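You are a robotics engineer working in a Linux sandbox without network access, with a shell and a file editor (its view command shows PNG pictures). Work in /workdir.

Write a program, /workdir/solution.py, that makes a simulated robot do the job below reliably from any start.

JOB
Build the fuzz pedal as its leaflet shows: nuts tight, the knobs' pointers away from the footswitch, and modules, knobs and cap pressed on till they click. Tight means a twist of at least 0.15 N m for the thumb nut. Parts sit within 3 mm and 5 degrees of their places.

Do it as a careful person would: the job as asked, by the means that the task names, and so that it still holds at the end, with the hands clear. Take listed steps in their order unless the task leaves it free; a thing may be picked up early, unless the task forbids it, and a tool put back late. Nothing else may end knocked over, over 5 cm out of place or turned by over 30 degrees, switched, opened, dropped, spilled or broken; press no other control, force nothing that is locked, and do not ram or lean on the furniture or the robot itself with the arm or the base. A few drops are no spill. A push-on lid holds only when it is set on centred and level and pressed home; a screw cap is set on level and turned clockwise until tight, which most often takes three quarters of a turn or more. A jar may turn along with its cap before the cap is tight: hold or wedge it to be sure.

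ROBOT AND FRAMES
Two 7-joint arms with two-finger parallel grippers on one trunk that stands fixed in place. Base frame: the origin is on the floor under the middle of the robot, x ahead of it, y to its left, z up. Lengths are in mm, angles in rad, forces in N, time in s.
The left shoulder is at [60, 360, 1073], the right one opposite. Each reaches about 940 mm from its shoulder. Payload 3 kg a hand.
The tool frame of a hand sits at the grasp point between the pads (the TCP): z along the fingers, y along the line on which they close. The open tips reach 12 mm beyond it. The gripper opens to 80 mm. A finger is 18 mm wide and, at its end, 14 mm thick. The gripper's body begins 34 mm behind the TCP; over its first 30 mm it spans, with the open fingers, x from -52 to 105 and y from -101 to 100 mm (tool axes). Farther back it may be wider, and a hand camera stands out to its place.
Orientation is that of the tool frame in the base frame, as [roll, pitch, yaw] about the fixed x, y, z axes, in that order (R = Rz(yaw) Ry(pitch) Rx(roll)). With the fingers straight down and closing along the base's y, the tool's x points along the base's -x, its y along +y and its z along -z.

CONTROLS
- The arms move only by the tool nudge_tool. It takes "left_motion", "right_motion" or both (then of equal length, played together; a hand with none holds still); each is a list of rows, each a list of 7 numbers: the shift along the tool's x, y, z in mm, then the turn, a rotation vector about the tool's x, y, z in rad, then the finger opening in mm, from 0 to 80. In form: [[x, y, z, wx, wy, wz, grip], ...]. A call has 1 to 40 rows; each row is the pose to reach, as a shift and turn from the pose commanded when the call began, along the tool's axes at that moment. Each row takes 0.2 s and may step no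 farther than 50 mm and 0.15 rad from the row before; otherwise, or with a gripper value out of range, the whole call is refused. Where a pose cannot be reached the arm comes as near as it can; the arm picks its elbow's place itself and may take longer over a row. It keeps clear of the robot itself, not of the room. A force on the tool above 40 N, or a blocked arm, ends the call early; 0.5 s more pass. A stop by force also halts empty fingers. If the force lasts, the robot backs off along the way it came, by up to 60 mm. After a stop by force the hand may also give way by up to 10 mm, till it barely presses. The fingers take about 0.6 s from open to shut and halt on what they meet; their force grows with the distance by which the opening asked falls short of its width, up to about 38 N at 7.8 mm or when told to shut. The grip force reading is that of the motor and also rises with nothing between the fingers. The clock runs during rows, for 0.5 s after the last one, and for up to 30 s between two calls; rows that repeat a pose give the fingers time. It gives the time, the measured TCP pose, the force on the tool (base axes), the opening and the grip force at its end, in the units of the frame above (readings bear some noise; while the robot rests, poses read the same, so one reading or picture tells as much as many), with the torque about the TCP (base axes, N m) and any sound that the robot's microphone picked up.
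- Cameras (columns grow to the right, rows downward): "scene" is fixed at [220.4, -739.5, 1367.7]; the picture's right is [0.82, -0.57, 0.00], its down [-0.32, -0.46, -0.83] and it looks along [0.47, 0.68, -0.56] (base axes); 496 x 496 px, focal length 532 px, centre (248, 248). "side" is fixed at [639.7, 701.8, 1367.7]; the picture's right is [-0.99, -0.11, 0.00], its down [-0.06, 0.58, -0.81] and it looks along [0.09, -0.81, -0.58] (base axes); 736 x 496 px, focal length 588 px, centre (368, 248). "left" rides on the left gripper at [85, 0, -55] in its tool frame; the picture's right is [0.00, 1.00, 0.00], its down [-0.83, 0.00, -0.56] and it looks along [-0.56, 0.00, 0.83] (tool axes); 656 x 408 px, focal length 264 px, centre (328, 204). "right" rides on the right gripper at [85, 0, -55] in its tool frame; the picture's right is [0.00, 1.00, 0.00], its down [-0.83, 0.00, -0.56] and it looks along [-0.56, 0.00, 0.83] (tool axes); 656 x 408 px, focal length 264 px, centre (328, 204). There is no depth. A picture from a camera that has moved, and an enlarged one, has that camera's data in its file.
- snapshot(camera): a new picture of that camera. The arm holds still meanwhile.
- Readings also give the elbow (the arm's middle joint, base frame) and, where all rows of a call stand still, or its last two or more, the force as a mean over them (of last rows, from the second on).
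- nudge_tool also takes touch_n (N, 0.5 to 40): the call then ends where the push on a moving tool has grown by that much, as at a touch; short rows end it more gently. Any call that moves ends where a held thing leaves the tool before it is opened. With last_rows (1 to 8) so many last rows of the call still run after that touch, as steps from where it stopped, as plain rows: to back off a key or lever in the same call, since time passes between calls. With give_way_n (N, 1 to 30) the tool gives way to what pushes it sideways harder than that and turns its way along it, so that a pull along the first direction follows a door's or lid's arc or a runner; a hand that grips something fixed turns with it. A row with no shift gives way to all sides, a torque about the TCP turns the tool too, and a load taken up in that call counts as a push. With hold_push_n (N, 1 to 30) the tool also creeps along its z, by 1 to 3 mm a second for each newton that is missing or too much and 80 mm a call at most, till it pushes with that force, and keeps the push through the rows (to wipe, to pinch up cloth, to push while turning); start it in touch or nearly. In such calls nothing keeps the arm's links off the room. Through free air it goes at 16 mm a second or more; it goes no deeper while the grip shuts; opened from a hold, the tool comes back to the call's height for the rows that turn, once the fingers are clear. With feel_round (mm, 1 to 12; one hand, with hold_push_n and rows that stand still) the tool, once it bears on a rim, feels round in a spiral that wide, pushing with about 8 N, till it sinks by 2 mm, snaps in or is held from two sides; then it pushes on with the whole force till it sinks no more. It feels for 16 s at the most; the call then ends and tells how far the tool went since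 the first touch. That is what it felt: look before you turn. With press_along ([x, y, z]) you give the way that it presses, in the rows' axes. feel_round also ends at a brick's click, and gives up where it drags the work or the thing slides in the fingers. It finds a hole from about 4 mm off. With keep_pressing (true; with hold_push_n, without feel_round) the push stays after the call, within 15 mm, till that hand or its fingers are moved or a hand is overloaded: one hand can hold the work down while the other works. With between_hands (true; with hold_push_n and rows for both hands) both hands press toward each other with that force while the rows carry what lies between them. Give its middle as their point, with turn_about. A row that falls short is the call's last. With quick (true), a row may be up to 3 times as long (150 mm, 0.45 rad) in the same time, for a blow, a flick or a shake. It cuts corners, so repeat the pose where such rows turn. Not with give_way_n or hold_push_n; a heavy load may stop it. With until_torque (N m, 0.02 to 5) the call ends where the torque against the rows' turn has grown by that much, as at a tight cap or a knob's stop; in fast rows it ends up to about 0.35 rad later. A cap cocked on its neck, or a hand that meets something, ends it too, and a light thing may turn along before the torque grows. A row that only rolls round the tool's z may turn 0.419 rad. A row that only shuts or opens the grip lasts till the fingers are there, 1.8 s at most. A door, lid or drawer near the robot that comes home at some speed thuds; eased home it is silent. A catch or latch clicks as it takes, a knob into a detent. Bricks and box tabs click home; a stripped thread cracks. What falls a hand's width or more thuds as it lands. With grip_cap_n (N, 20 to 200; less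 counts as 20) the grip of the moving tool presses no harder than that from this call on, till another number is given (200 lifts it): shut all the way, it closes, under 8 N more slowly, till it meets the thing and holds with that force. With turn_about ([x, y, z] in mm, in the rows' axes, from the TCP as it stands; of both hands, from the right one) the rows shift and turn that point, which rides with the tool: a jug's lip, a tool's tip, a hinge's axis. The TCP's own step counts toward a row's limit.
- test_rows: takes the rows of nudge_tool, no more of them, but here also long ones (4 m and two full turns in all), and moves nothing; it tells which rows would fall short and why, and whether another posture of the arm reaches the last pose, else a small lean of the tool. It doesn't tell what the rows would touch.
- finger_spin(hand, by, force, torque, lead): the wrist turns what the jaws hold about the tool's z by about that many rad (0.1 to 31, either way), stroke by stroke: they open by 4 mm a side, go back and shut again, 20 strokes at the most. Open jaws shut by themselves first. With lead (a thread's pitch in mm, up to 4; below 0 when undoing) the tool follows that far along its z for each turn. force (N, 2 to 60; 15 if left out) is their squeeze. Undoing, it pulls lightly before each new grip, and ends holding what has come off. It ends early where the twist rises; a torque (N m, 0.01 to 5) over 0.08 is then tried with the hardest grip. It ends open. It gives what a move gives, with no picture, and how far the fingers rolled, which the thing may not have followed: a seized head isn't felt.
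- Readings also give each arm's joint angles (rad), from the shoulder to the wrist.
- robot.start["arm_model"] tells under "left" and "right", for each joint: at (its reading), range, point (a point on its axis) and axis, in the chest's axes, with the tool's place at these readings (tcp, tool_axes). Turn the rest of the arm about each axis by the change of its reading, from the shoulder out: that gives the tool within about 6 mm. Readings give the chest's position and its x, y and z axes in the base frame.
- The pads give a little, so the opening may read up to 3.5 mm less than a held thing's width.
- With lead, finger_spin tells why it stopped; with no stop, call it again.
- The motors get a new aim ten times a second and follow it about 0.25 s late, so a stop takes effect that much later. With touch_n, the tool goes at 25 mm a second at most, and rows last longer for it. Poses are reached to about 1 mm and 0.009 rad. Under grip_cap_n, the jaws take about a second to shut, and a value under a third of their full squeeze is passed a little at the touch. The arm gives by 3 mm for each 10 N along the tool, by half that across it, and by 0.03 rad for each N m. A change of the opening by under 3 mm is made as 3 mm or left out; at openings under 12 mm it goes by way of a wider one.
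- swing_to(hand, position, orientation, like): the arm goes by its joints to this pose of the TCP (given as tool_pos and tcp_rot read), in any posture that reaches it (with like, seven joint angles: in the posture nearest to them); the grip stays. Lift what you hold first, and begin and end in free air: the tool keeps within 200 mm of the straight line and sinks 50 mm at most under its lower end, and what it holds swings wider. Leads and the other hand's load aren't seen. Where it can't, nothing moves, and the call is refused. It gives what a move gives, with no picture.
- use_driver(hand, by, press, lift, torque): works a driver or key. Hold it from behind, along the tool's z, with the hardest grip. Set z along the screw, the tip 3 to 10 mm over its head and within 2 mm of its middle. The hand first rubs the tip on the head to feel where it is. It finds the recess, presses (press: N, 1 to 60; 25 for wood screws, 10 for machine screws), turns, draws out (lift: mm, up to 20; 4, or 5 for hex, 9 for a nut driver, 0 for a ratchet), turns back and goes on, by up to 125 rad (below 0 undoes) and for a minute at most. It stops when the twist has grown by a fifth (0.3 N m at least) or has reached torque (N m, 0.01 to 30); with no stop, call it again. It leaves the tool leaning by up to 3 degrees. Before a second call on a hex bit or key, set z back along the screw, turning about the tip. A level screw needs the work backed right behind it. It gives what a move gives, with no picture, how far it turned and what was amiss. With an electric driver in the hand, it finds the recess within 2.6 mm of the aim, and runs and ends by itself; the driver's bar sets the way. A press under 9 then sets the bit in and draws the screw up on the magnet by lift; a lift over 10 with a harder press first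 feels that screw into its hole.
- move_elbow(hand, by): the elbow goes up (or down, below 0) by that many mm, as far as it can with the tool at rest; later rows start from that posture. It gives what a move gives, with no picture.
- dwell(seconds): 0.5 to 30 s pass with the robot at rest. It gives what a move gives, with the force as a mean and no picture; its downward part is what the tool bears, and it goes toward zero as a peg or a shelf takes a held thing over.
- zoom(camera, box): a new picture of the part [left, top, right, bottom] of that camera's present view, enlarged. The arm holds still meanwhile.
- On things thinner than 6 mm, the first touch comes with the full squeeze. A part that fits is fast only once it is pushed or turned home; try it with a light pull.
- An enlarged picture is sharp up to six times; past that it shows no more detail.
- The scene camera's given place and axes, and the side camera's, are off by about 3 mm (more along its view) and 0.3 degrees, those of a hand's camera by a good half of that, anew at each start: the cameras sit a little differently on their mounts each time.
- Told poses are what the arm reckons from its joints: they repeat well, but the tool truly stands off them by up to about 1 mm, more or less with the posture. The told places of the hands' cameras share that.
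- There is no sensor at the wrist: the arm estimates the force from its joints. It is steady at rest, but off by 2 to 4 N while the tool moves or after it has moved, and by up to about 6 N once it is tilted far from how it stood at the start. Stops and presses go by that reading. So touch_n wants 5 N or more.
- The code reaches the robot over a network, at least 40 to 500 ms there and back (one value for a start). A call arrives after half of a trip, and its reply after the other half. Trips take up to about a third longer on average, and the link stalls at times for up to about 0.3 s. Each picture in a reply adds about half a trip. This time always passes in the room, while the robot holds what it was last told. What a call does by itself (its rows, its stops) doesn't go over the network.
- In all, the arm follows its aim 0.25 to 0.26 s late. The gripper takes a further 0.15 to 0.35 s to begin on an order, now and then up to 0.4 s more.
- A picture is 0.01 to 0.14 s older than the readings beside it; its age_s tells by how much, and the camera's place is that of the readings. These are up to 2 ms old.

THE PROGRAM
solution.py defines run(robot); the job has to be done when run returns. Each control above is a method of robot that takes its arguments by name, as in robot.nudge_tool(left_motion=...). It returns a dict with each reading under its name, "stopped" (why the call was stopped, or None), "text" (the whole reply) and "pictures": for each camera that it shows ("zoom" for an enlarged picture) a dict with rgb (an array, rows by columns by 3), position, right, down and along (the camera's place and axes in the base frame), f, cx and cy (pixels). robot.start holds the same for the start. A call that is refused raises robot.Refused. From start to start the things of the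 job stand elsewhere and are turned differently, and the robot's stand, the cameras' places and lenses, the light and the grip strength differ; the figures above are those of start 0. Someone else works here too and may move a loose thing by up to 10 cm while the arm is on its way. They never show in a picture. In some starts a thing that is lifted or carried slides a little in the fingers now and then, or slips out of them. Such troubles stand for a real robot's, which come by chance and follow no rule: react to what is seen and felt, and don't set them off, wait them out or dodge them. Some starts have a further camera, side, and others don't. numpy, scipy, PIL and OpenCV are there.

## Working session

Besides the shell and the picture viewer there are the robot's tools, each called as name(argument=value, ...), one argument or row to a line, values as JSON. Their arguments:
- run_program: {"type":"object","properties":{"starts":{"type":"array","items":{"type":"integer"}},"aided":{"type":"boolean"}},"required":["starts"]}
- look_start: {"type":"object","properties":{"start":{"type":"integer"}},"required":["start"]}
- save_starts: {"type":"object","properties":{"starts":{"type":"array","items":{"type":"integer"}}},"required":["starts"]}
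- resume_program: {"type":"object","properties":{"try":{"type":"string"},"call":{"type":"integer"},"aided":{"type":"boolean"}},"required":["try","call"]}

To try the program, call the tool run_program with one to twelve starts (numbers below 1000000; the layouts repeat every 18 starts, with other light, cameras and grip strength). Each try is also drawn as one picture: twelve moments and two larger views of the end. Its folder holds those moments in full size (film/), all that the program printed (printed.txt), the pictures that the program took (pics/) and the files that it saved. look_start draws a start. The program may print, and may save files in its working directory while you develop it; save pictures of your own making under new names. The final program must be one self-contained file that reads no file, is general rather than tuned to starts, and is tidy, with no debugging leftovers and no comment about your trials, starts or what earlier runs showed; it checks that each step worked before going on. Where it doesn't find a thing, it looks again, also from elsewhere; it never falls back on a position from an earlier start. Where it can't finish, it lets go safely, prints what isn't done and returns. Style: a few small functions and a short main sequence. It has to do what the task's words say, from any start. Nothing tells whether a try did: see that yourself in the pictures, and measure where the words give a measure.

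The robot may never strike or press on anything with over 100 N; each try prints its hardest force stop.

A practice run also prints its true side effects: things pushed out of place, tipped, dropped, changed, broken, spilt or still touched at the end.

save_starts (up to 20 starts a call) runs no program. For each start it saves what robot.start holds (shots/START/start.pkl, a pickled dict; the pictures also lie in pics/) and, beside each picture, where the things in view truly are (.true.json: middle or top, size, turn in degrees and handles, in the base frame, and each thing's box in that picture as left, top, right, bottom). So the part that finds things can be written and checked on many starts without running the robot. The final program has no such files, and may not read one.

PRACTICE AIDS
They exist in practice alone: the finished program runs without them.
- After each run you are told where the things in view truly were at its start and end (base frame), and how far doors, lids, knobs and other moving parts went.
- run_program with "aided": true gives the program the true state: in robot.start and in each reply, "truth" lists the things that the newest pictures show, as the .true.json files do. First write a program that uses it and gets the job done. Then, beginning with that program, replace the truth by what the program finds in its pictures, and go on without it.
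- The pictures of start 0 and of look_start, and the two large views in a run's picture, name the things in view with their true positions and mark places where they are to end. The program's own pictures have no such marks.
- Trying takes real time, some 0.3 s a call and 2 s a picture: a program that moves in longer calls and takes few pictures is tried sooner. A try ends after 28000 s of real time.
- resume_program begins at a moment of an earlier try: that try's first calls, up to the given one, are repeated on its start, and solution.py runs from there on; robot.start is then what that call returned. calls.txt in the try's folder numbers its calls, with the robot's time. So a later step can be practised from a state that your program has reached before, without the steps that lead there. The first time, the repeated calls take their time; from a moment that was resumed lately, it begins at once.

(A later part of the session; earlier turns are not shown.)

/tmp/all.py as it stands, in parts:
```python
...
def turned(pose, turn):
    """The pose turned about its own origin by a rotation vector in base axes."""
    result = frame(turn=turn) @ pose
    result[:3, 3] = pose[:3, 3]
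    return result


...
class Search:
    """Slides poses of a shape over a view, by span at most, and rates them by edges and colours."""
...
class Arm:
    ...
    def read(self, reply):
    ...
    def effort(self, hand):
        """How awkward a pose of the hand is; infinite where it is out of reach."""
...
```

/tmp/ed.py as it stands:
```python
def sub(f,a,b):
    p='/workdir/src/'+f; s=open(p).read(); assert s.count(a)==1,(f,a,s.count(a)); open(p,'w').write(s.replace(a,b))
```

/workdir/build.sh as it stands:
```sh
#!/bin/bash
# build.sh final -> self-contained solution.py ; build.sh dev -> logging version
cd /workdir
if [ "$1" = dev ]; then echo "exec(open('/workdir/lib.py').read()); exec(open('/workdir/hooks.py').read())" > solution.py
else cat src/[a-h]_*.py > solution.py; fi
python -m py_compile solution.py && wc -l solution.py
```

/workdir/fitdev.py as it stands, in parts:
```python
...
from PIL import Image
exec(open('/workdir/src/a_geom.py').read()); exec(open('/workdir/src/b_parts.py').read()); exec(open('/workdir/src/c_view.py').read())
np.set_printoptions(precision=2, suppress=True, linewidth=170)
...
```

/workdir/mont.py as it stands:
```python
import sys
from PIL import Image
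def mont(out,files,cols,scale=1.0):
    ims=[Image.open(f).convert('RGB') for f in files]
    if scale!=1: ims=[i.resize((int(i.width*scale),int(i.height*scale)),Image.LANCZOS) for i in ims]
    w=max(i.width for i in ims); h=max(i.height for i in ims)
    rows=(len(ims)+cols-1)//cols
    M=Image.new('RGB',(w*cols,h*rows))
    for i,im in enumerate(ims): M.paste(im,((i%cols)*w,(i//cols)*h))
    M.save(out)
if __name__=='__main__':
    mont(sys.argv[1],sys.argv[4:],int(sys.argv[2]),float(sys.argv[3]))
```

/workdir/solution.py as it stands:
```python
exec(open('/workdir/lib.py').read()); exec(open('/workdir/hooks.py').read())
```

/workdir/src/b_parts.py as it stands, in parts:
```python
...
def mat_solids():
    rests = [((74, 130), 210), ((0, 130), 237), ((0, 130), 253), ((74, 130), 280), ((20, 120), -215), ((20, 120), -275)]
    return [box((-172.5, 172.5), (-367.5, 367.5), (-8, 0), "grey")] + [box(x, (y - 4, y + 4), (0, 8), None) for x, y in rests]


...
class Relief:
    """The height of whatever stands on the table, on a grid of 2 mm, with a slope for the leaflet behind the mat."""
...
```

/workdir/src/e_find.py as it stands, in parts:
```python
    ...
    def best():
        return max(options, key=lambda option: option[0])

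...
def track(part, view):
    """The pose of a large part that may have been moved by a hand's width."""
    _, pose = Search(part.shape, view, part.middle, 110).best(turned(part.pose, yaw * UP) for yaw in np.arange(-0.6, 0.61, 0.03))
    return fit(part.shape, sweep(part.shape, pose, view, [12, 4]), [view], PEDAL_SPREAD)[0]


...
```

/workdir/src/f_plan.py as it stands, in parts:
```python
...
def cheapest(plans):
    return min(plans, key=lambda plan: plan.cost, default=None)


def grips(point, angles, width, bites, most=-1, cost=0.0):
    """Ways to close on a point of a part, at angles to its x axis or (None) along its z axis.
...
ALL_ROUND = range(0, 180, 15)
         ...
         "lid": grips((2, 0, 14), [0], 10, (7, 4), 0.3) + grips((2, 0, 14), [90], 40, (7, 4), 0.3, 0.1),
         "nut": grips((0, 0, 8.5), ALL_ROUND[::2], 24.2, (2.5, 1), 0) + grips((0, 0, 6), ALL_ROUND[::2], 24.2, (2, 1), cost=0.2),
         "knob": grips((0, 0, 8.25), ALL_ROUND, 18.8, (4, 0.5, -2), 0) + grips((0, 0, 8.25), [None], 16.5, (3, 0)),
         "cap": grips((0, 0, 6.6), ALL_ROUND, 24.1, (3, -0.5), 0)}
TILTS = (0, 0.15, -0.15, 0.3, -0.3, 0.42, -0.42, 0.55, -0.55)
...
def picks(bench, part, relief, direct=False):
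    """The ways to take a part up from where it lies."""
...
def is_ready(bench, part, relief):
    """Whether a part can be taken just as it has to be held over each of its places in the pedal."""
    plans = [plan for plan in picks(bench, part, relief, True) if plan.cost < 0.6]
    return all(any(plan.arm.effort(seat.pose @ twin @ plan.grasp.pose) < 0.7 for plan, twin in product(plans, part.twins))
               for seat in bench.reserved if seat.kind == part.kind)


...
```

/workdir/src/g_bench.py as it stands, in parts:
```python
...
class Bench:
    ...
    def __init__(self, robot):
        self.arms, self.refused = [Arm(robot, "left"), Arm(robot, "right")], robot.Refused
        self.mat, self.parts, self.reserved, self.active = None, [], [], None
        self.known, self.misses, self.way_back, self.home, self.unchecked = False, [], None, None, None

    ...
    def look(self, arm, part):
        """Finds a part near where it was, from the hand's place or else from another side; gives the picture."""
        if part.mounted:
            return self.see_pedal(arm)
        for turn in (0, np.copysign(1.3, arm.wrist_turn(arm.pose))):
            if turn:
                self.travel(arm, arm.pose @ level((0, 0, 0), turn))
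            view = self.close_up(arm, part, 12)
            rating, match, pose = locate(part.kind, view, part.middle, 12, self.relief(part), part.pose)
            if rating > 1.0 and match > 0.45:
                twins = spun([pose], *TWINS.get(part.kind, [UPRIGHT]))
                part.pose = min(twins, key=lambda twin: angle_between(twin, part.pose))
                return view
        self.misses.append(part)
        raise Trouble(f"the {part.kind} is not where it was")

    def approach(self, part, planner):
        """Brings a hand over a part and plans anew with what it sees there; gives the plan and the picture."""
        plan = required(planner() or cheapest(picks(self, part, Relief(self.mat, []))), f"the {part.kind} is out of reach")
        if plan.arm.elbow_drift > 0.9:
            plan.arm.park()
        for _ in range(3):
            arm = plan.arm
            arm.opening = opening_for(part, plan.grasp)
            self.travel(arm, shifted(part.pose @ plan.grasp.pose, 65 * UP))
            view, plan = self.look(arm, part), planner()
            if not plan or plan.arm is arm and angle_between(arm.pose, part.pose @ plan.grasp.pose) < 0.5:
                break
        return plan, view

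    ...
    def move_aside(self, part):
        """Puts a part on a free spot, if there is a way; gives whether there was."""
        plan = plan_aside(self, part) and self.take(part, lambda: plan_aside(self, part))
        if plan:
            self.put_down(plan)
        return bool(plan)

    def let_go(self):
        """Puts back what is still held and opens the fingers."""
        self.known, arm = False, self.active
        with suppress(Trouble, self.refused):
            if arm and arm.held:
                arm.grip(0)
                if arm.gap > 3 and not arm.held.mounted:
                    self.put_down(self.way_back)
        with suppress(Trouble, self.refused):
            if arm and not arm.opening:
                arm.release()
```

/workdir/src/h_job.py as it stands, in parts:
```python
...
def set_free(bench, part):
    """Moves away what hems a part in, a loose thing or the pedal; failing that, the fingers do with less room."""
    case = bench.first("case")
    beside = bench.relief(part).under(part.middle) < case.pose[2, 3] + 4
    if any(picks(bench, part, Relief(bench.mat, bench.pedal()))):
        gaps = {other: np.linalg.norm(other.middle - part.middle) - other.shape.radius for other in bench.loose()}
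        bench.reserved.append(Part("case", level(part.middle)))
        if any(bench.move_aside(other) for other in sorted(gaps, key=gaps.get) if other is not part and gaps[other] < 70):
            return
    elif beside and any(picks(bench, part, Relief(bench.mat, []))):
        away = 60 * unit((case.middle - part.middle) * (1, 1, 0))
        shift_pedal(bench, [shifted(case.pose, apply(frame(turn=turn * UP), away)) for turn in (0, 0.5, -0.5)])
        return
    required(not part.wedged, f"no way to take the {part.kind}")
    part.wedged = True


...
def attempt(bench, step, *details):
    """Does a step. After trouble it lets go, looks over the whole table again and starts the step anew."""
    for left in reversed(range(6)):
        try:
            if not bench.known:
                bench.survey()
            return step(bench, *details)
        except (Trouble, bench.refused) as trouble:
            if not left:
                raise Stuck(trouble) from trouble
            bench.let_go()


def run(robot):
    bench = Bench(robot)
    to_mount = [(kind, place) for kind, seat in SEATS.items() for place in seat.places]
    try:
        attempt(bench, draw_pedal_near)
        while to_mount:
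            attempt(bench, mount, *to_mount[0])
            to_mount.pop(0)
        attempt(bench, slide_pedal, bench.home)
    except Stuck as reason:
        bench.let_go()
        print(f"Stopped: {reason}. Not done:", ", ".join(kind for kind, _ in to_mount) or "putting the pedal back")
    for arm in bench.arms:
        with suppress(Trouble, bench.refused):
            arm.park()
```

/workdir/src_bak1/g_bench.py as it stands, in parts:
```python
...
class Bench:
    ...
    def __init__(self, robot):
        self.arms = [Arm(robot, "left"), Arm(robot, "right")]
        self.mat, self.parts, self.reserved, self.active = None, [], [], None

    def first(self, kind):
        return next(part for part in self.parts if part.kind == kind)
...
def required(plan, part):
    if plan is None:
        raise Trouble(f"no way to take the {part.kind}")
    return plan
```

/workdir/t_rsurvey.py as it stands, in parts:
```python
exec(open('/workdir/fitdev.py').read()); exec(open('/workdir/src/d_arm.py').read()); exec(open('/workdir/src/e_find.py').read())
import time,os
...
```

```bash
cd /workdir && python - <<'E'
exec(open('/tmp/ed.py').read())
sub('b_parts.py','''    return [box((-172.5, 172.5), (-367.5, 367.5), (-8, 0), "grey")] + [box(x, (y - 4, y + 4), (0, 8), None) for x, y in rests]
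''','''    return [box((-172.5, 172.5), (-367.5, 367.5), (-8, 0), "grey"),
            *(box(x, (y - 4, y + 4), (0, 8), None) for x, y in rests)]
''')
sub('e_find.py','''    _, pose = Search(part.shape, view, part.middle, 110).best(turned(part.pose, yaw * UP) for yaw in np.arange(-0.6, 0.61, 0.03))
''','''    guesses = [turned(part.pose, yaw * UP) for yaw in np.arange(-0.6, 0.61, 0.03)]
    _, pose = Search(part.shape, view, part.middle, 110).best(guesses)
''')
sub('f_plan.py','''         "nut": grips((0, 0, 8.5), ALL_ROUND[::2], 24.2, (2.5, 1), 0) + grips((0, 0, 6), ALL_ROUND[::2], 24.2, (2, 1), cost=0.2),
''','''         "nut": grips((0, 0, 8.5), ALL_ROUND[::2], 24.2, (2.5, 1), 0)
         + grips((0, 0, 6), ALL_ROUND[::2], 24.2, (2, 1), cost=0.2),
''')
sub('f_plan.py','''    return all(any(plan.arm.effort(seat.pose @ twin @ plan.grasp.pose) < 0.7 for plan, twin in product(plans, part.twins))
''','''    return all(any(plan.arm.effort(seat.pose @ twin @ plan.grasp.pose) < 0.7 for plan in plans for twin in part.twins)
''')
sub('g_bench.py','''        plan = required(planner() or cheapest(picks(self, part, Relief(self.mat, []))), f"the {part.kind} is out of reach")
''','''        plan = planner() or cheapest(picks(self, part, Relief(self.mat, [])))
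        required(plan, f"the {part.kind} is out of reach")
''')
sub('g_bench.py','''        self.arms, self.refused = [Arm(robot, "left"), Arm(robot, "right")], robot.Refused
''','''        self.arms = [Arm(robot, "left"), Arm(robot, "right")]
        # A picture that shows nothing to measure makes the reckoning fail, which is trouble like any other.
        self.troubles = (Trouble, robot.Refused, ValueError, IndexError, cv2.error)
''')
s=open('src/g_bench.py').read().replace('suppress(Trouble, self.refused)','suppress(*self.troubles)'); open('src/g_bench.py','w').write(s)
s=open('src/h_job.py').read().replace('suppress(Trouble, bench.refused)','suppress(*bench.troubles)').replace('except (Trouble, bench.refused) as trouble','except bench.troubles as trouble'); open('src/h_job.py','w').write(s)
sub('h_job.py','''        if any(bench.move_aside(other) for other in sorted(gaps, key=gaps.get) if other is not part and gaps[other] < 70):
''','''        neighbours = [other for other in sorted(gaps, key=gaps.get) if other is not part and gaps[other] < 70]
        if any(map(bench.move_aside, neighbours)):
''')
E
grep -n refused src/*.py; awk 'length>120{print FILENAME":"FNR": "length}' src/*.py; time SEED=3 python t_loc.py nut,knob,cap,red,yellow,battery,board,lid 2>&1 | tail -40
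```

```text
177 mean m 0.84 dt 0.8
038_start49 396 knob was 0.8 r 1.94 m 0.82 lean 0.1/0.0 dyaw 0 [-1.4  4.4 -1.4]
038_start52 466 cap was 0.65 r 1.76 m 0.65 lean 0.0/0.0 dyaw 140 [ 0.3  1.2 -2.5]
038_start53 89 board was 0.23 r 1.87 m 0.81 lean 8.6/9.0 dyaw -1 [-4.1  0.6  1.4]
038_start53 107 board was 0.46 r 1.77 m 0.83 lean 8.6/9.0 dyaw -1 [-0.2  6.3  1.2]
039_start40 110 board was 0.74 r 1.82 m 0.83 lean 10.3/10.0 dyaw 0 [5.2 0.6 1.7]
039_start40 273 lid was 0.94 r 2.23 m 0.94 lean 0.2/0.0 dyaw 0 [ 1.6  0.9 -4.3]
039_start40 393 knob was 0.82 r 1.99 m 0.85 lean 0.2/0.0 dyaw 1 [-2.4  3.3 -4.6]
039_start40 459 cap was 0.81 r 1.89 m 0.79 lean 0.1/0.0 dyaw -2 [ 1.6 -0.1 -4.5]
039_start43 118 board was 0.86 r 1.78 m 0.86 lean 10.1/10.0 dyaw -0 [4.9 0.7 0.1]
039_start44 388 knob was 0.48 r 2.00 m 0.98 lean 31.0/28.0 dyaw -3 [ 3.7 -0.3 -2. ]
039_start44 408 knob was 0.49 r 2.02 m 0.98 lean 30.8/28.0 dyaw -3 [ 3.6 -1.1 -1. ]
039_start44 428 knob was 0.49 r 2.04 m 0.99 lean 37.3/28.0 dyaw -3 [ 3.5  0.1 -1.2]
039_start44 448 knob was 0.49 r 2.05 m 0.98 lean 32.2/28.0 dyaw 1 [ 2.9 -0.9 -0.2]
039_start48 516 knob was 0.91 r 2.07 m 0.90 lean 0.1/0.0 dyaw -2 [-0.4  3.6  0.1]
039_start53 105 board was 0.83 r 1.76 m 0.83 lean 8.7/9.0 dyaw -1 [-0.1  5.5  1.3]
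043_start61 119 board was 0.82 r 1.75 m 0.83 lean 10.0/10.0 dyaw 0 [ 4.   0.8 -2.5]
044_start20 590 cap was 0.2 r 1.04 m 0.43 lean 0.1/85.0 dyaw 86 [-3.5 -0.4  2.5]
044_start26 130 cap was 0.42 r 1.69 m 0.72 lean 84.9/85.0 dyaw -2 [ 2.5  6.3 -0.2]
044_start26 306 lid was 0.91 r 2.30 m 0.91 lean 0.2/0.0 dyaw 0 [ 1.  -3.6  1.9]
044_start26 488 knob was 0.98 r 1.93 m 0.98 lean 30.9/29.0 dyaw -4 [-0.3 -7.2 -0.5]
044_start26 494 knob was 0.93 r 1.87 m 0.92 lean 48.3/29.0 dyaw -3 [-0.8 -2.8 -4.9]
real	1m23.973s
user	2m31.360s
sys	0m0.990s
```

```bash
cd /workdir && python - <<'E'
exec(open('/tmp/ed.py').read())
sub('g_bench.py','if rating > 1.0 and match > 0.45','if rating > 1.2 and match > 0.45')
E
rm -rf src_bak5; cp -r src src_bak5; ./build.sh final; cp solution.py solution_050.py
```

```text
1556 solution.py
```

run_program(
  starts=[66,67,68,69,70,71,72,73,74,75,76,77],
)

```text
start 66: the program ran to its end; ended at 1254 s after 547 calls; force stops 1, the hardest at 40 N; side effects: none; picture: runs/050_start66/film.png
truly, at the start (base frame, mm): nine volt battery middle [627.0, 233.0, 757.0], turned 57.0 degrees; circuit board middle [839.0, 177.0, 778.0], turned 53.0 degrees; pedal lid middle [823.0, -309.0, 767.0], turned -90.0 degrees; red clipping module middle [641.0, 67.0, 754.0], turned -20.0 degrees; yellow clipping module middle [615.0, 184.0, 754.0], turned 107.0 degrees; thumb nut middle [861.0, 57.0, 754.0], turned -41.0 degrees; thumb nut middle [815.0, -200.0, 754.0], turned 0.0 degrees; pedal knob middle [608.0, -29.0, 756.0], turned -137.0 degrees; pedal knob middle [663.0, -100.0, 756.0], turned -57.0 degrees; pedal knob middle [712.0, -410.0, 756.0], turned 23.0 degrees; footswitch cap middle [718.0, -147.0, 754.0], turned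 -123.0 degrees; pedal board middle [753.0, -64.0, 748.0], turned -90.0 degrees; pedal case middle [808.0, -64.0, 776.0], turned -90.0 degrees
truly, at the end (base frame, mm): nine volt battery middle [776.0, -27.0, 763.0], turned -90.0 degrees; circuit board middle [808.0, -64.0, 782.0], turned -90.0 degrees; pedal lid middle [807.0, -64.0, 798.0], turned -90.0 degrees; red clipping module middle [823.0, -43.0, 771.0], turned 90.0 degrees; yellow clipping module middle [823.0, -85.0, 771.0], turned 90.0 degrees; thumb nut middle [809.0, -124.0, 797.0], turned -22.0 degrees; thumb nut middle [809.0, -3.0, 797.0], turned 20.0 degrees; pedal knob middle [847.0, -106.0, 801.0], turned -89.0 degrees; pedal knob middle [847.0, -22.0, 801.0], turned -90.0 degrees; pedal knob middle [847.0, -64.0, 801.0], turned -91.0 degrees; footswitch cap middle [770.0, -64.0, 801.0], turned -98.0 degrees

start 67: the program ran to its end; ended at 937 s after 454 calls; force stops 0; side effects: none; picture: runs/050_start67/film.png
truly, at the start (base frame, mm): nine volt battery middle [688.0, 335.0, 757.0], turned -1.0 degrees; circuit board middle [828.0, 247.0, 778.0], turned 163.0 degrees; pedal lid middle [823.0, -259.0, 767.0], turned -90.0 degrees; red clipping module middle [607.0, 19.0, 754.0], turned -17.0 degrees; yellow clipping module middle [615.0, -87.0, 754.0], turned 73.0 degrees; thumb nut middle [689.0, -164.0, 754.0], turned -161.0 degrees; thumb nut middle [805.0, -144.0, 754.0], turned -174.0 degrees; pedal knob middle [716.0, -118.0, 756.0], turned 6.0 degrees; pedal knob middle [663.0, -268.0, 756.0], turned 85.0 degrees; pedal knob middle [733.0, -318.0, 756.0], turned -90.0 degrees; footswitch cap middle [600.0, -212.0, 754.0], turned 126.0 degrees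; pedal board middle [753.0, -14.0, 748.0], turned -90.0 degrees; pedal case middle [808.0, -14.0, 776.0], turned -90.0 degrees
truly, at the end (base frame, mm): nine volt battery middle [777.0, 23.0, 763.0], turned -90.0 degrees; circuit board middle [809.0, -14.0, 782.0], turned -89.0 degrees; pedal lid middle [807.0, -14.0, 798.0], turned -90.0 degrees; red clipping module middle [823.0, 7.0, 771.0], turned 91.0 degrees; yellow clipping module middle [824.0, -35.0, 771.0], turned 91.0 degrees; thumb nut middle [809.0, 46.0, 797.0], turned -166.0 degrees; thumb nut middle [810.0, -75.0, 797.0], turned 171.0 degrees; pedal knob middle [847.0, -14.0, 801.0], turned -90.0 degrees; pedal knob middle [848.0, -56.0, 801.0], turned -88.0 degrees; pedal knob middle [847.0, 28.0, 801.0], turned -90.0 degrees; footswitch cap middle [770.0, -14.0, 801.0], turned 125.0 degrees

start 68: the program ran to its end; ended at 939 s after 506 calls; force stops 2, the hardest at 40 N; side effects: none; picture: runs/050_start68/film.png
truly, at the start (base frame, mm): nine volt battery middle [677.0, 290.0, 757.0], turned -16.0 degrees; circuit board middle [764.0, 392.0, 770.0], turned -92.0 degrees; pedal lid middle [823.0, -209.0, 767.0], turned -90.0 degrees; red clipping module middle [604.0, 61.0, 754.0], turned 155.0 degrees; yellow clipping module middle [632.0, 177.0, 754.0], turned -29.0 degrees; thumb nut middle [636.0, -100.0, 754.0], turned 163.0 degrees; thumb nut middle [608.0, -37.0, 754.0], turned -105.0 degrees; pedal knob middle [681.0, -82.0, 756.0], turned 73.0 degrees; pedal knob middle [799.0, -87.0, 756.0], turned 151.0 degrees; pedal knob middle [647.0, -287.0, 756.0], turned 143.0 degrees; footswitch cap middle [677.0, -167.0, 754.0], turned 39.0 degrees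; pedal board middle [753.0, 36.0, 748.0], turned -90.0 degrees; pedal case middle [808.0, 36.0, 776.0], turned -90.0 degrees
truly, at the end (base frame, mm): nine volt battery middle [777.0, 73.0, 763.0], turned -90.0 degrees; circuit board middle [809.0, 36.0, 782.0], turned -90.0 degrees; pedal lid middle [807.0, 37.0, 798.0], turned -90.0 degrees; red clipping module middle [824.0, 57.0, 771.0], turned -90.0 degrees; yellow clipping module middle [823.0, 15.0, 771.0], turned -90.0 degrees; thumb nut middle [809.0, 96.0, 797.0], turned 136.0 degrees; thumb nut middle [809.0, -25.0, 797.0], turned -134.0 degrees; pedal knob middle [847.0, -6.0, 801.0], turned -90.0 degrees; pedal knob middle [847.0, 36.0, 801.0], turned -89.0 degrees; pedal knob middle [848.0, 78.0, 801.0], turned -89.0 degrees; footswitch cap middle [770.0, 36.0, 801.0], turned 60.0 degrees

start 69: the program ran to its end; ended at 1155 s after 552 calls; force stops 0; side effects: none; picture: runs/050_start69/film.png
truly, at the start (base frame, mm): nine volt battery middle [760.0, 367.0, 757.0], turned -94.0 degrees; circuit board middle [879.0, 382.0, 777.0], turned -102.0 degrees; pedal lid middle [793.0, -99.0, 765.0], turned 177.0 degrees; red clipping module middle [770.0, 302.0, 754.0], turned 140.0 degrees; yellow clipping module middle [859.0, 249.0, 754.0], turned -8.0 degrees; thumb nut middle [660.0, 72.0, 754.0], turned 136.0 degrees; thumb nut middle [697.0, -4.0, 754.0], turned -18.0 degrees; pedal knob middle [606.0, 110.0, 756.0], turned -138.0 degrees; pedal knob middle [659.0, -67.0, 756.0], turned 54.0 degrees; pedal knob middle [768.0, -247.0, 756.0], turned -94.0 degrees; footswitch cap middle [617.0, -129.0, 754.0], turned -177.0 degrees; pedal board middle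 [753.0, 86.0, 748.0], turned -90.0 degrees; pedal case middle [808.0, 86.0, 776.0], turned -90.0 degrees
truly, at the end (base frame, mm): nine volt battery middle [777.0, 124.0, 763.0], turned -90.0 degrees; circuit board middle [809.0, 86.0, 782.0], turned -90.0 degrees; pedal lid middle [807.0, 86.0, 798.0], turned -90.0 degrees; red clipping module middle [823.0, 107.0, 771.0], turned 90.0 degrees; yellow clipping module middle [823.0, 65.0, 771.0], turned 91.0 degrees; thumb nut middle [808.0, 25.0, 797.0], turned -17.0 degrees; thumb nut middle [809.0, 146.0, 797.0], turned -56.0 degrees; pedal knob middle [847.0, 86.0, 801.0], turned -91.0 degrees; pedal knob middle [847.0, 44.0, 801.0], turned -91.0 degrees; pedal knob middle [847.0, 128.0, 801.0], turned -92.0 degrees; footswitch cap middle [770.0, 86.0, 801.0], turned 161.0 degrees

start 70: the program ran to its end; ended at 1034 s after 458 calls; force stops 0; side effects: none; picture: runs/050_start70/film.png
truly, at the start (base frame, mm): nine volt battery middle [677.0, 204.0, 757.0], turned 133.0 degrees; circuit board middle [797.0, 270.0, 770.0], turned 130.0 degrees; pedal lid middle [823.0, -319.0, 767.0], turned 127.0 degrees; red clipping module middle [612.0, 152.0, 754.0], turned -91.0 degrees; yellow clipping module middle [848.0, 96.0, 754.0], turned -90.0 degrees; thumb nut middle [705.0, -280.0, 754.0], turned -3.0 degrees; thumb nut middle [785.0, -180.0, 754.0], turned -167.0 degrees; pedal knob middle [604.0, 7.0, 756.0], turned -59.0 degrees; pedal knob middle [647.0, -245.0, 756.0], turned -101.0 degrees; pedal knob middle [659.0, -381.0, 756.0], turned 170.0 degrees; footswitch cap middle [598.0, -157.0, 754.0], turned 127.0 degrees; pedal board middle [753.0, -64.0, 748.0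], turned -90.0 degrees; pedal case middle [808.0, -64.0, 776.0], turned -90.0 degrees
truly, at the end (base frame, mm): nine volt battery middle [777.0, -28.0, 763.0], turned -90.0 degrees; circuit board middle [808.0, -65.0, 782.0], turned -90.0 degrees; pedal lid middle [807.0, -65.0, 798.0], turned -90.0 degrees; red clipping module middle [823.0, -45.0, 771.0], turned -90.0 degrees; yellow clipping module middle [822.0, -87.0, 771.0], turned -90.0 degrees; thumb nut middle [809.0, -5.0, 797.0], turned -13.0 degrees; thumb nut middle [809.0, -126.0, 797.0], turned 165.0 degrees; pedal knob middle [846.0, -108.0, 801.0], turned -91.0 degrees; pedal knob middle [847.0, -24.0, 801.0], turned -90.0 degrees; pedal knob middle [847.0, -66.0, 801.0], turned -89.0 degrees; footswitch cap middle [770.0, -65.0, 801.0], turned 156.0 degrees

start 71: the program ran to its end; ended at 1057 s after 502 calls; force stops 0; side effects: none; picture: runs/050_start71/film.png
truly, at the start (base frame, mm): nine volt battery middle [720.0, 295.0, 757.0], turned -89.0 degrees; circuit board middle [864.0, 326.0, 777.0], turned 104.0 degrees; pedal lid middle [837.0, -147.0, 765.0], turned 2.0 degrees; red clipping module middle [613.0, 263.0, 754.0], turned 47.0 degrees; yellow clipping module middle [607.0, -93.0, 754.0], turned -15.0 degrees; thumb nut middle [621.0, 338.0, 754.0], turned 79.0 degrees; thumb nut middle [660.0, -195.0, 754.0], turned 76.0 degrees; pedal knob middle [618.0, -307.0, 756.0], turned 143.0 degrees; pedal knob middle [608.0, -135.0, 756.0], turned 44.0 degrees; pedal knob middle [739.0, -324.0, 756.0], turned 135.0 degrees; footswitch cap middle [617.0, 15.0, 754.0], turned 98.0 degrees
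truly, at the end (base frame, mm): nine volt battery middle [778.0, 74.0, 763.0], turned -90.0 degrees; circuit board middle [809.0, 37.0, 782.0], turned -91.0 degrees; pedal lid middle [807.0, 37.0, 798.0], turned -90.0 degrees; red clipping module middle [824.0, 58.0, 771.0], turned 89.0 degrees; yellow clipping module middle [823.0, 16.0, 771.0], turned -91.0 degrees; thumb nut middle [809.0, -24.0, 797.0], turned 19.0 degrees; thumb nut middle [810.0, 97.0, 797.0], turned 74.0 degrees; pedal knob middle [848.0, 36.0, 801.0], turned -90.0 degrees; pedal knob middle [848.0, 78.0, 801.0], turned -91.0 degrees; pedal knob middle [847.0, -6.0, 801.0], turned -90.0 degrees; footswitch cap middle [771.0, 38.0, 801.0], turned 127.0 degrees

start 72: the program ran to its end; ended at 1174 s after 523 calls; force stops 0; side effects: none; picture: runs/050_start72/film.png
truly, at the start (base frame, mm): nine volt battery middle [709.0, 253.0, 757.0], turned 131.0 degrees; circuit board middle [882.0, 211.0, 774.0], turned 151.0 degrees; pedal lid middle [879.0, -302.0, 765.0], turned 85.0 degrees; red clipping module middle [639.0, 119.0, 754.0], turned -80.0 degrees; yellow clipping module middle [719.0, -163.0, 754.0], turned 115.0 degrees; thumb nut middle [609.0, -64.0, 754.0], turned -122.0 degrees; thumb nut middle [705.0, -345.0, 754.0], turned -27.0 degrees; pedal knob middle [633.0, -171.0, 756.0], turned -54.0 degrees; pedal knob middle [773.0, -227.0, 756.0], turned 81.0 degrees; pedal knob middle [737.0, -481.0, 756.0], turned -42.0 degrees; footswitch cap middle [621.0, -1.0, 754.0], turned 114.0 degrees; pedal board middle [753.0, -114.0, 748.0], turned -90.0 degrees; pedal case middle [808.0, -114.0, 776.0], turned -90.0 degrees
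truly, at the end (base frame, mm): nine volt battery middle [779.0, -78.0, 763.0], turned -91.0 degrees; circuit board middle [810.0, -116.0, 782.0], turned -91.0 degrees; pedal lid middle [808.0, -114.0, 798.0], turned -90.0 degrees; red clipping module middle [824.0, -95.0, 771.0], turned 89.0 degrees; yellow clipping module middle [824.0, -137.0, 771.0], turned 89.0 degrees; thumb nut middle [810.0, -55.0, 797.0], turned -135.0 degrees; thumb nut middle [809.0, -176.0, 797.0], turned -13.0 degrees; pedal knob middle [849.0, -74.0, 801.0], turned -90.0 degrees; pedal knob middle [847.0, -158.0, 801.0], turned -90.0 degrees; pedal knob middle [848.0, -116.0, 801.0], turned -91.0 degrees; footswitch cap middle [771.0, -115.0, 801.0], turned 93.0 degrees

start 73: the program ran to its end; ended at 867 s after 420 calls; force stops 1, the hardest at 40 N; side effects: none; picture: runs/050_start73/film.png
truly, at the start (base frame, mm): nine volt battery middle [652.0, 292.0, 757.0], turned -128.0 degrees; circuit board middle [812.0, 211.0, 778.0], turned 107.0 degrees; pedal lid middle [854.0, -290.0, 767.0], turned -91.0 degrees; red clipping module middle [606.0, 246.0, 754.0], turned -172.0 degrees; yellow clipping module middle [699.0, -183.0, 754.0], turned -77.0 degrees; thumb nut middle [605.0, -15.0, 754.0], turned -54.0 degrees; thumb nut middle [619.0, -246.0, 754.0], turned -98.0 degrees; pedal knob middle [796.0, -165.0, 756.0], turned 73.0 degrees; pedal knob middle [618.0, -207.0, 756.0], turned -15.0 degrees; pedal knob middle [777.0, -423.0, 756.0], turned 122.0 degrees; footswitch cap middle [723.0, -317.0, 754.0], turned -147.0 degrees; pedal board middle [753.0, -64.0, 748.0], turned -90.0 degrees
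truly, at the end (base frame, mm): nine volt battery middle [776.0, -26.0, 763.0], turned -90.0 degrees; circuit board middle [809.0, -63.0, 782.0], turned -90.0 degrees; pedal lid middle [807.0, -64.0, 798.0], turned -90.0 degrees; red clipping module middle [823.0, -42.0, 771.0], turned -89.0 degrees; yellow clipping module middle [823.0, -84.0, 771.0], turned -90.0 degrees; thumb nut middle [809.0, -3.0, 797.0], turned -74.0 degrees; thumb nut middle [809.0, -124.0, 797.0], turned -99.0 degrees; pedal knob middle [847.0, -105.0, 801.0], turned -89.0 degrees; pedal knob middle [847.0, -21.0, 801.0], turned -90.0 degrees; pedal knob middle [847.0, -63.0, 801.0], turned -89.0 degrees; footswitch cap middle [770.0, -63.0, 801.0], turned -121.0 degrees

start 74: the program ran to its end; ended at 1225 s after 542 calls; force stops 1, the hardest at 40 N; side effects: none; picture: runs/050_start74/film.png
truly, at the start (base frame, mm): nine volt battery middle [641.0, 305.0, 757.0], turned 154.0 degrees; circuit board middle [788.0, 346.0, 770.0], turned 110.0 degrees; pedal lid middle [823.0, -259.0, 767.0], turned -90.0 degrees; red clipping module middle [635.0, 156.0, 754.0], turned -32.0 degrees; yellow clipping module middle [751.0, 203.0, 754.0], turned 68.0 degrees; thumb nut middle [684.0, -250.0, 754.0], turned 94.0 degrees; thumb nut middle [620.0, -59.0, 754.0], turned 123.0 degrees; pedal knob middle [610.0, -124.0, 756.0], turned -173.0 degrees; pedal knob middle [719.0, -140.0, 756.0], turned 163.0 degrees; pedal knob middle [734.0, -379.0, 756.0], turned -146.0 degrees; footswitch cap middle [612.0, -351.0, 754.0], turned -56.0 degrees; pedal board middle [753.0, -14.0, 748.0], turned -90.0 degrees; pedal case middle [808.0, -14.0, 776.0], turned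 -90.0 degrees
truly, at the end (base frame, mm): nine volt battery middle [776.0, 22.0, 763.0], turned -90.0 degrees; circuit board middle [808.0, -15.0, 782.0], turned -90.0 degrees; pedal lid middle [807.0, -15.0, 798.0], turned -90.0 degrees; red clipping module middle [823.0, 6.0, 771.0], turned 89.0 degrees; yellow clipping module middle [823.0, -36.0, 771.0], turned 89.0 degrees; thumb nut middle [809.0, 45.0, 797.0], turned 90.0 degrees; thumb nut middle [808.0, -76.0, 797.0], turned 123.0 degrees; pedal knob middle [847.0, -15.0, 801.0], turned -89.0 degrees; pedal knob middle [847.0, -57.0, 801.0], turned -91.0 degrees; pedal knob middle [847.0, 27.0, 801.0], turned -89.0 degrees; footswitch cap middle [770.0, -14.0, 801.0], turned -36.0 degrees

start 75: the program ran to its end; ended at 1304 s after 665 calls; force stops 1, the hardest at 40 N; side effects: none; picture: runs/050_start75/film.png
truly, at the start (base frame, mm): nine volt battery middle [698.0, 376.0, 757.0], turned -147.0 degrees; circuit board middle [854.0, 343.0, 775.0], turned -135.0 degrees; pedal lid middle [817.0, -184.0, 767.0], turned 37.0 degrees; red clipping module middle [630.0, 139.0, 754.0], turned 81.0 degrees; yellow clipping module middle [727.0, 262.0, 754.0], turned 64.0 degrees; thumb nut middle [711.0, -30.0, 754.0], turned 177.0 degrees; thumb nut middle [612.0, -92.0, 754.0], turned 177.0 degrees; pedal knob middle [619.0, -160.0, 756.0], turned 164.0 degrees; pedal knob middle [643.0, -196.0, 756.0], turned 103.0 degrees; pedal knob middle [642.0, -288.0, 756.0], turned 94.0 degrees; footswitch cap middle [611.0, -7.0, 754.0], turned -132.0 degrees; pedal board middle [753.0, 36.0, 748.0], turned -90.0 degrees; pedal case middle [808.0, 36.0, 776.0], turned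 -90.0 degrees
truly, at the end (base frame, mm): nine volt battery middle [778.0, 75.0, 763.0], turned -90.0 degrees; circuit board middle [809.0, 37.0, 782.0], turned -90.0 degrees; pedal lid middle [807.0, 37.0, 798.0], turned -90.0 degrees; red clipping module middle [824.0, 58.0, 771.0], turned -90.0 degrees; yellow clipping module middle [824.0, 16.0, 771.0], turned 91.0 degrees; thumb nut middle [810.0, 98.0, 797.0], turned 21.0 degrees; thumb nut middle [809.0, -23.0, 797.0], turned 141.0 degrees; pedal knob middle [848.0, 79.0, 801.0], turned -89.0 degrees; pedal knob middle [848.0, 37.0, 801.0], turned -91.0 degrees; pedal knob middle [848.0, -5.0, 801.0], turned -90.0 degrees; footswitch cap middle [771.0, 36.0, 801.0], turned -163.0 degrees

start 76: the program ran to its end; ended at 1028 s after 459 calls; force stops 0; side effects: none; picture: runs/050_start76/film.png
truly, at the start (base frame, mm): nine volt battery middle [663.0, 370.0, 757.0], turned -69.0 degrees; circuit board middle [889.0, 325.0, 777.0], turned 168.0 degrees; pedal lid middle [820.0, -181.0, 767.0], turned -176.0 degrees; red clipping module middle [643.0, -52.0, 754.0], turned 169.0 degrees; yellow clipping module middle [658.0, -134.0, 754.0], turned -37.0 degrees; thumb nut middle [735.0, 270.0, 754.0], turned 115.0 degrees; thumb nut middle [816.0, 180.0, 754.0], turned -120.0 degrees; pedal knob middle [782.0, -69.0, 756.0], turned 160.0 degrees; pedal knob middle [724.0, -74.0, 756.0], turned 162.0 degrees; pedal knob middle [739.0, -283.0, 756.0], turned 15.0 degrees; footswitch cap middle [615.0, 62.0, 754.0], turned 93.0 degrees; pedal board middle [753.0, 36.0, 748.0], turned -90.0 degrees; pedal case middle [808.0, 36.0, 776.0], turned -90.0 degrees
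truly, at the end (base frame, mm): nine volt battery middle [669.0, 117.0, 763.0], turned 178.0 degrees; circuit board middle [630.0, 86.0, 782.0], turned 179.0 degrees; pedal lid middle [631.0, 88.0, 798.0], turned 179.0 degrees; red clipping module middle [651.0, 71.0, 771.0], turned 179.0 degrees; yellow clipping module middle [609.0, 72.0, 771.0], turned 178.0 degrees; thumb nut middle [691.0, 84.0, 797.0], turned -28.0 degrees; thumb nut middle [817.0, 180.0, 754.0], turned -121.0 degrees; pedal knob middle [782.0, -69.0, 756.0], turned 160.0 degrees; pedal knob middle [724.0, -129.0, 756.0], turned -90.0 degrees; pedal knob middle [739.0, -283.0, 756.0], turned 15.0 degrees; footswitch cap middle [603.0, 161.0, 754.0], turned 123.0 degrees; pedal case middle [630.0, 88.0, 776.0], turned 178.0 degrees
Stopped: the lid is not seen where it should be. Not done: nut, knob, knob, knob, cap

start 77: the program ran to its end; ended at 916 s after 439 calls; force stops 0; side effects: none; picture: runs/050_start77/film.png
truly, at the start (base frame, mm): nine volt battery middle [707.0, 377.0, 753.0], turned -5.0 degrees; circuit board middle [785.0, 242.0, 778.0], turned -134.0 degrees; pedal lid middle [823.0, -259.0, 767.0], turned -90.0 degrees; red clipping module middle [603.0, 215.0, 754.0], turned 91.0 degrees; yellow clipping module middle [664.0, -39.0, 754.0], turned -38.0 degrees; thumb nut middle [619.0, -76.0, 754.0], turned -50.0 degrees; thumb nut middle [634.0, 5.0, 754.0], turned -178.0 degrees; pedal knob middle [734.0, -249.0, 756.0], turned 3.0 degrees; pedal knob middle [740.0, -189.0, 756.0], turned 7.0 degrees; pedal knob middle [663.0, -382.0, 756.0], turned 83.0 degrees; footswitch cap middle [765.0, -123.0, 754.0], turned -44.0 degrees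; pedal board middle [753.0, -14.0, 748.0], turned -90.0 degrees; pedal case middle [808.0, -14.0, 776.0], turned -90.0 degrees
truly, at the end (base frame, mm): nine volt battery middle [778.0, 22.0, 763.0], turned -90.0 degrees; circuit board middle [809.0, -15.0, 782.0], turned -89.0 degrees; pedal lid middle [808.0, -15.0, 798.0], turned -90.0 degrees; red clipping module middle [823.0, 6.0, 771.0], turned 90.0 degrees; yellow clipping module middle [824.0, -36.0, 771.0], turned -89.0 degrees; thumb nut middle [809.0, -76.0, 797.0], turned -59.0 degrees; thumb nut middle [809.0, 45.0, 797.0], turned -178.0 degrees; pedal knob middle [848.0, -57.0, 801.0], turned -89.0 degrees; pedal knob middle [847.0, 27.0, 801.0], turned -89.0 degrees; pedal knob middle [848.0, -15.0, 801.0], turned -88.0 degrees; footswitch cap middle [771.0, -15.0, 801.0], turned -13.0 degrees
```

```bash
cd /workdir && ls runs/050_start76 runs/050_start76/film && sed -n '255,460p' runs/050_start76/calls.txt | cut -c1-230
```

```text
runs/050_start76:
calls.txt
film
film.png
pics
printed.txt
solution.py

runs/050_start76/film:
00_0s.png
01_56s.png
02_98s.png
03_125s.png
04_181s.png
05_225s.png
06_318s.png
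07_407s.png
08_564s.png
09_706s.png
10_937s.png
11_1028s.png
255 527.5 s zoom
256 529.2 s nudge_tool
257 531.1 s nudge_tool
258 532.3 s nudge_tool
259 532.6 s zoom
260 534.9 s nudge_tool
261 537.6 s nudge_tool
262 537.9 s zoom
263 538.2 s zoom
264 540.8 s nudge_tool
265 543.2 s nudge_tool
266 543.5 s zoom
267 543.9 s zoom
268 546.1 s nudge_tool
269 548.8 s nudge_tool
270 550.9 s nudge_tool
271 552.6 s nudge_tool
272 555.0 s nudge_tool
273 559.9 s nudge_tool
274 561.9 s nudge_tool
275 562.1 s zoom
276 563.9 s nudge_tool
277 566.1 s nudge_tool
278 566.4 s zoom
279 568.1 s nudge_tool
280 570.1 s nudge_tool
281 571.8 s nudge_tool
282 572.0 s zoom
283 574.5 s nudge_tool
284 578.0 s nudge_tool
285 578.2 s zoom
286 578.9 s zoom
287 580.8 s nudge_tool
288 582.4 s nudge_tool
289 582.7 s zoom
290 583.4 s zoom
291 586.0 s nudge_tool
292 593.0 s nudge_tool
293 594.6 s nudge_tool
294 597.0 s nudge_tool
295 598.4 s nudge_tool
296 598.6 s zoom
297 599.4 s zoom
298 601.7 s nudge_tool
299 605.1 s nudge_tool
300 608.0 s nudge_tool
301 608.3 s zoom
302 612.2 s nudge_tool
303 614.3 s nudge_tool
304 614.6 s zoom
305 616.3 s nudge_tool
306 618.2 s nudge_tool
307 619.4 s nudge_tool
308 619.6 s zoom
309 622.1 s nudge_tool
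310 624.2 s nudge_tool
311 624.5 s zoom
312 625.0 s zoom
313 627.1 s nudge_tool
314 628.7 s nudge_tool
315 629.0 s zoom
316 629.5 s zoom
317 632.0 s nudge_tool
318 636.5 s nudge_tool
319 642.7 s nudge_tool
320 651.4 s nudge_tool
321 658.5 s nudge_tool
322 667.3 s nudge_tool
323 674.6 s nudge_tool
324 683.0 s nudge_tool
325 690.1 s nudge_tool
326 698.7 s nudge_tool
327 705.8 s nudge_tool
328 713.2 s nudge_tool
329 715.1 s nudge_tool
330 716.7 s nudge_tool
331 716.9 s zoom
332 718.8 s nudge_tool
333 721.2 s nudge_tool
334 723.2 s nudge_tool
335 723.5 s zoom
336 725.8 s nudge_tool
337 727.9 s nudge_tool
338 728.2 s zoom
339 729.9 s nudge_tool
340 732.1 s nudge_tool
341 733.7 s nudge_tool
342 734.0 s zoom
343 736.5 s nudge_tool
344 738.9 s nudge_tool
345 739.1 s zoom
346 739.7 s zoom
347 742.6 s nudge_tool
348 744.9 s nudge_tool
349 746.5 s nudge_tool
350 748.2 s nudge_tool
351 750.6 s nudge_tool
352 752.4 s nudge_tool
353 754.4 s nudge_tool
354 756.3 s nudge_tool
355 757.9 s nudge_tool
356 762.7 s nudge_tool
357 765.8 s nudge_tool
358 766.1 s snapshot
359 766.5 s zoom
360 766.8 s zoom
361 767.1 s zoom
362 767.5 s zoom
363 772.6 s nudge_tool
364 772.9 s snapshot
365 773.3 s zoom
366 773.6 s zoom
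367 774.0 s zoom
368 774.4 s zoom
369 799.9 s nudge_tool
370 804.8 s nudge_tool
371 807.8 s nudge_tool
372 808.1 s zoom
373 810.9 s nudge_tool
374 813.0 s nudge_tool
375 813.3 s zoom
376 815.2 s nudge_tool
377 817.4 s nudge_tool
378 819.0 s nudge_tool
379 820.4 s nudge_tool
380 824.3 s nudge_tool
381 825.7 s nudge_tool
382 827.4 s nudge_tool
383 830.0 s nudge_tool
384 831.6 s nudge_tool
385 833.6 s nudge_tool
386 835.2 s nudge_tool
387 837.4 s nudge_tool
388 837.6 s zoom
389 840.6 s nudge_tool
390 842.3 s nudge_tool
391 846.9 s nudge_tool
392 847.2 s snapshot
393 847.5 s zoom
394 847.9 s zoom
395 848.3 s zoom
396 848.7 s zoom
397 853.8 s nudge_tool
398 854.0 s snapshot
399 854.4 s zoom
400 854.8 s zoom
401 855.2 s zoom
402 855.6 s zoom
403 877.7 s nudge_tool
404 882.0 s nudge_tool
405 882.3 s zoom
406 885.4 s nudge_tool
407 887.0 s nudge_tool
408 891.3 s nudge_tool
409 891.6 s snapshot
410 891.9 s zoom
411 892.3 s zoom
412 892.6 s zoom
413 893.0 s zoom
414 898.2 s nudge_tool
415 898.4 s snapshot
416 898.8 s zoom
417 899.2 s zoom
418 899.5 s zoom
419 899.9 s zoom
420 923.9 s nudge_tool
421 928.2 s nudge_tool
422 928.5 s zoom
423 931.5 s nudge_tool
424 933.1 s nudge_tool
425 937.5 s nudge_tool
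426 937.7 s snapshot
427 938.1 s zoom
428 938.5 s zoom
429 939.0 s zoom
430 939.3 s zoom
431 944.5 s nudge_tool
432 944.8 s snapshot
433 945.1 s zoom
434 945.5 s zoom
435 945.9 s zoom
436 946.3 s zoom
437 969.7 s nudge_tool
438 974.1 s nudge_tool
439 974.3 s zoom
440 977.4 s nudge_tool
441 978.9 s nudge_tool
442 983.2 s nudge_tool
443 983.5 s snapshot
444 983.9 s zoom
445 984.2 s zoom
446 984.5 s zoom
447 984.9 s zoom
448 990.0 s nudge_tool
449 990.3 s snapshot
450 990.7 s zoom
451 991.0 s zoom
452 991.4 s zoom
453 991.7 s zoom
454 1015.7 s nudge_tool
455 1020.1 s nudge_tool
456 1020.3 s zoom
457 1023.7 s nudge_tool
458 1026.7 s nudge_tool
459 1028.0 s nudge_tool
```

```bash
cd /workdir && python mont.py v/a.jpg 4 0.5 $(for i in 66 67 68 69 70 71 72 73 74 75 76 77; do ls runs/050_start$i/pics/*zoom.png | tail -1; done); for i in 66 67 68 69 70 71 72 73 74 75 76 77; do echo $i $(grep -c snapshot runs/050_start$i/calls.txt); done
```

```text
66 6
67 4
68 2
69 2
70 2
71 2
72 6
73 4
74 6
75 10
76 14
77 2
```

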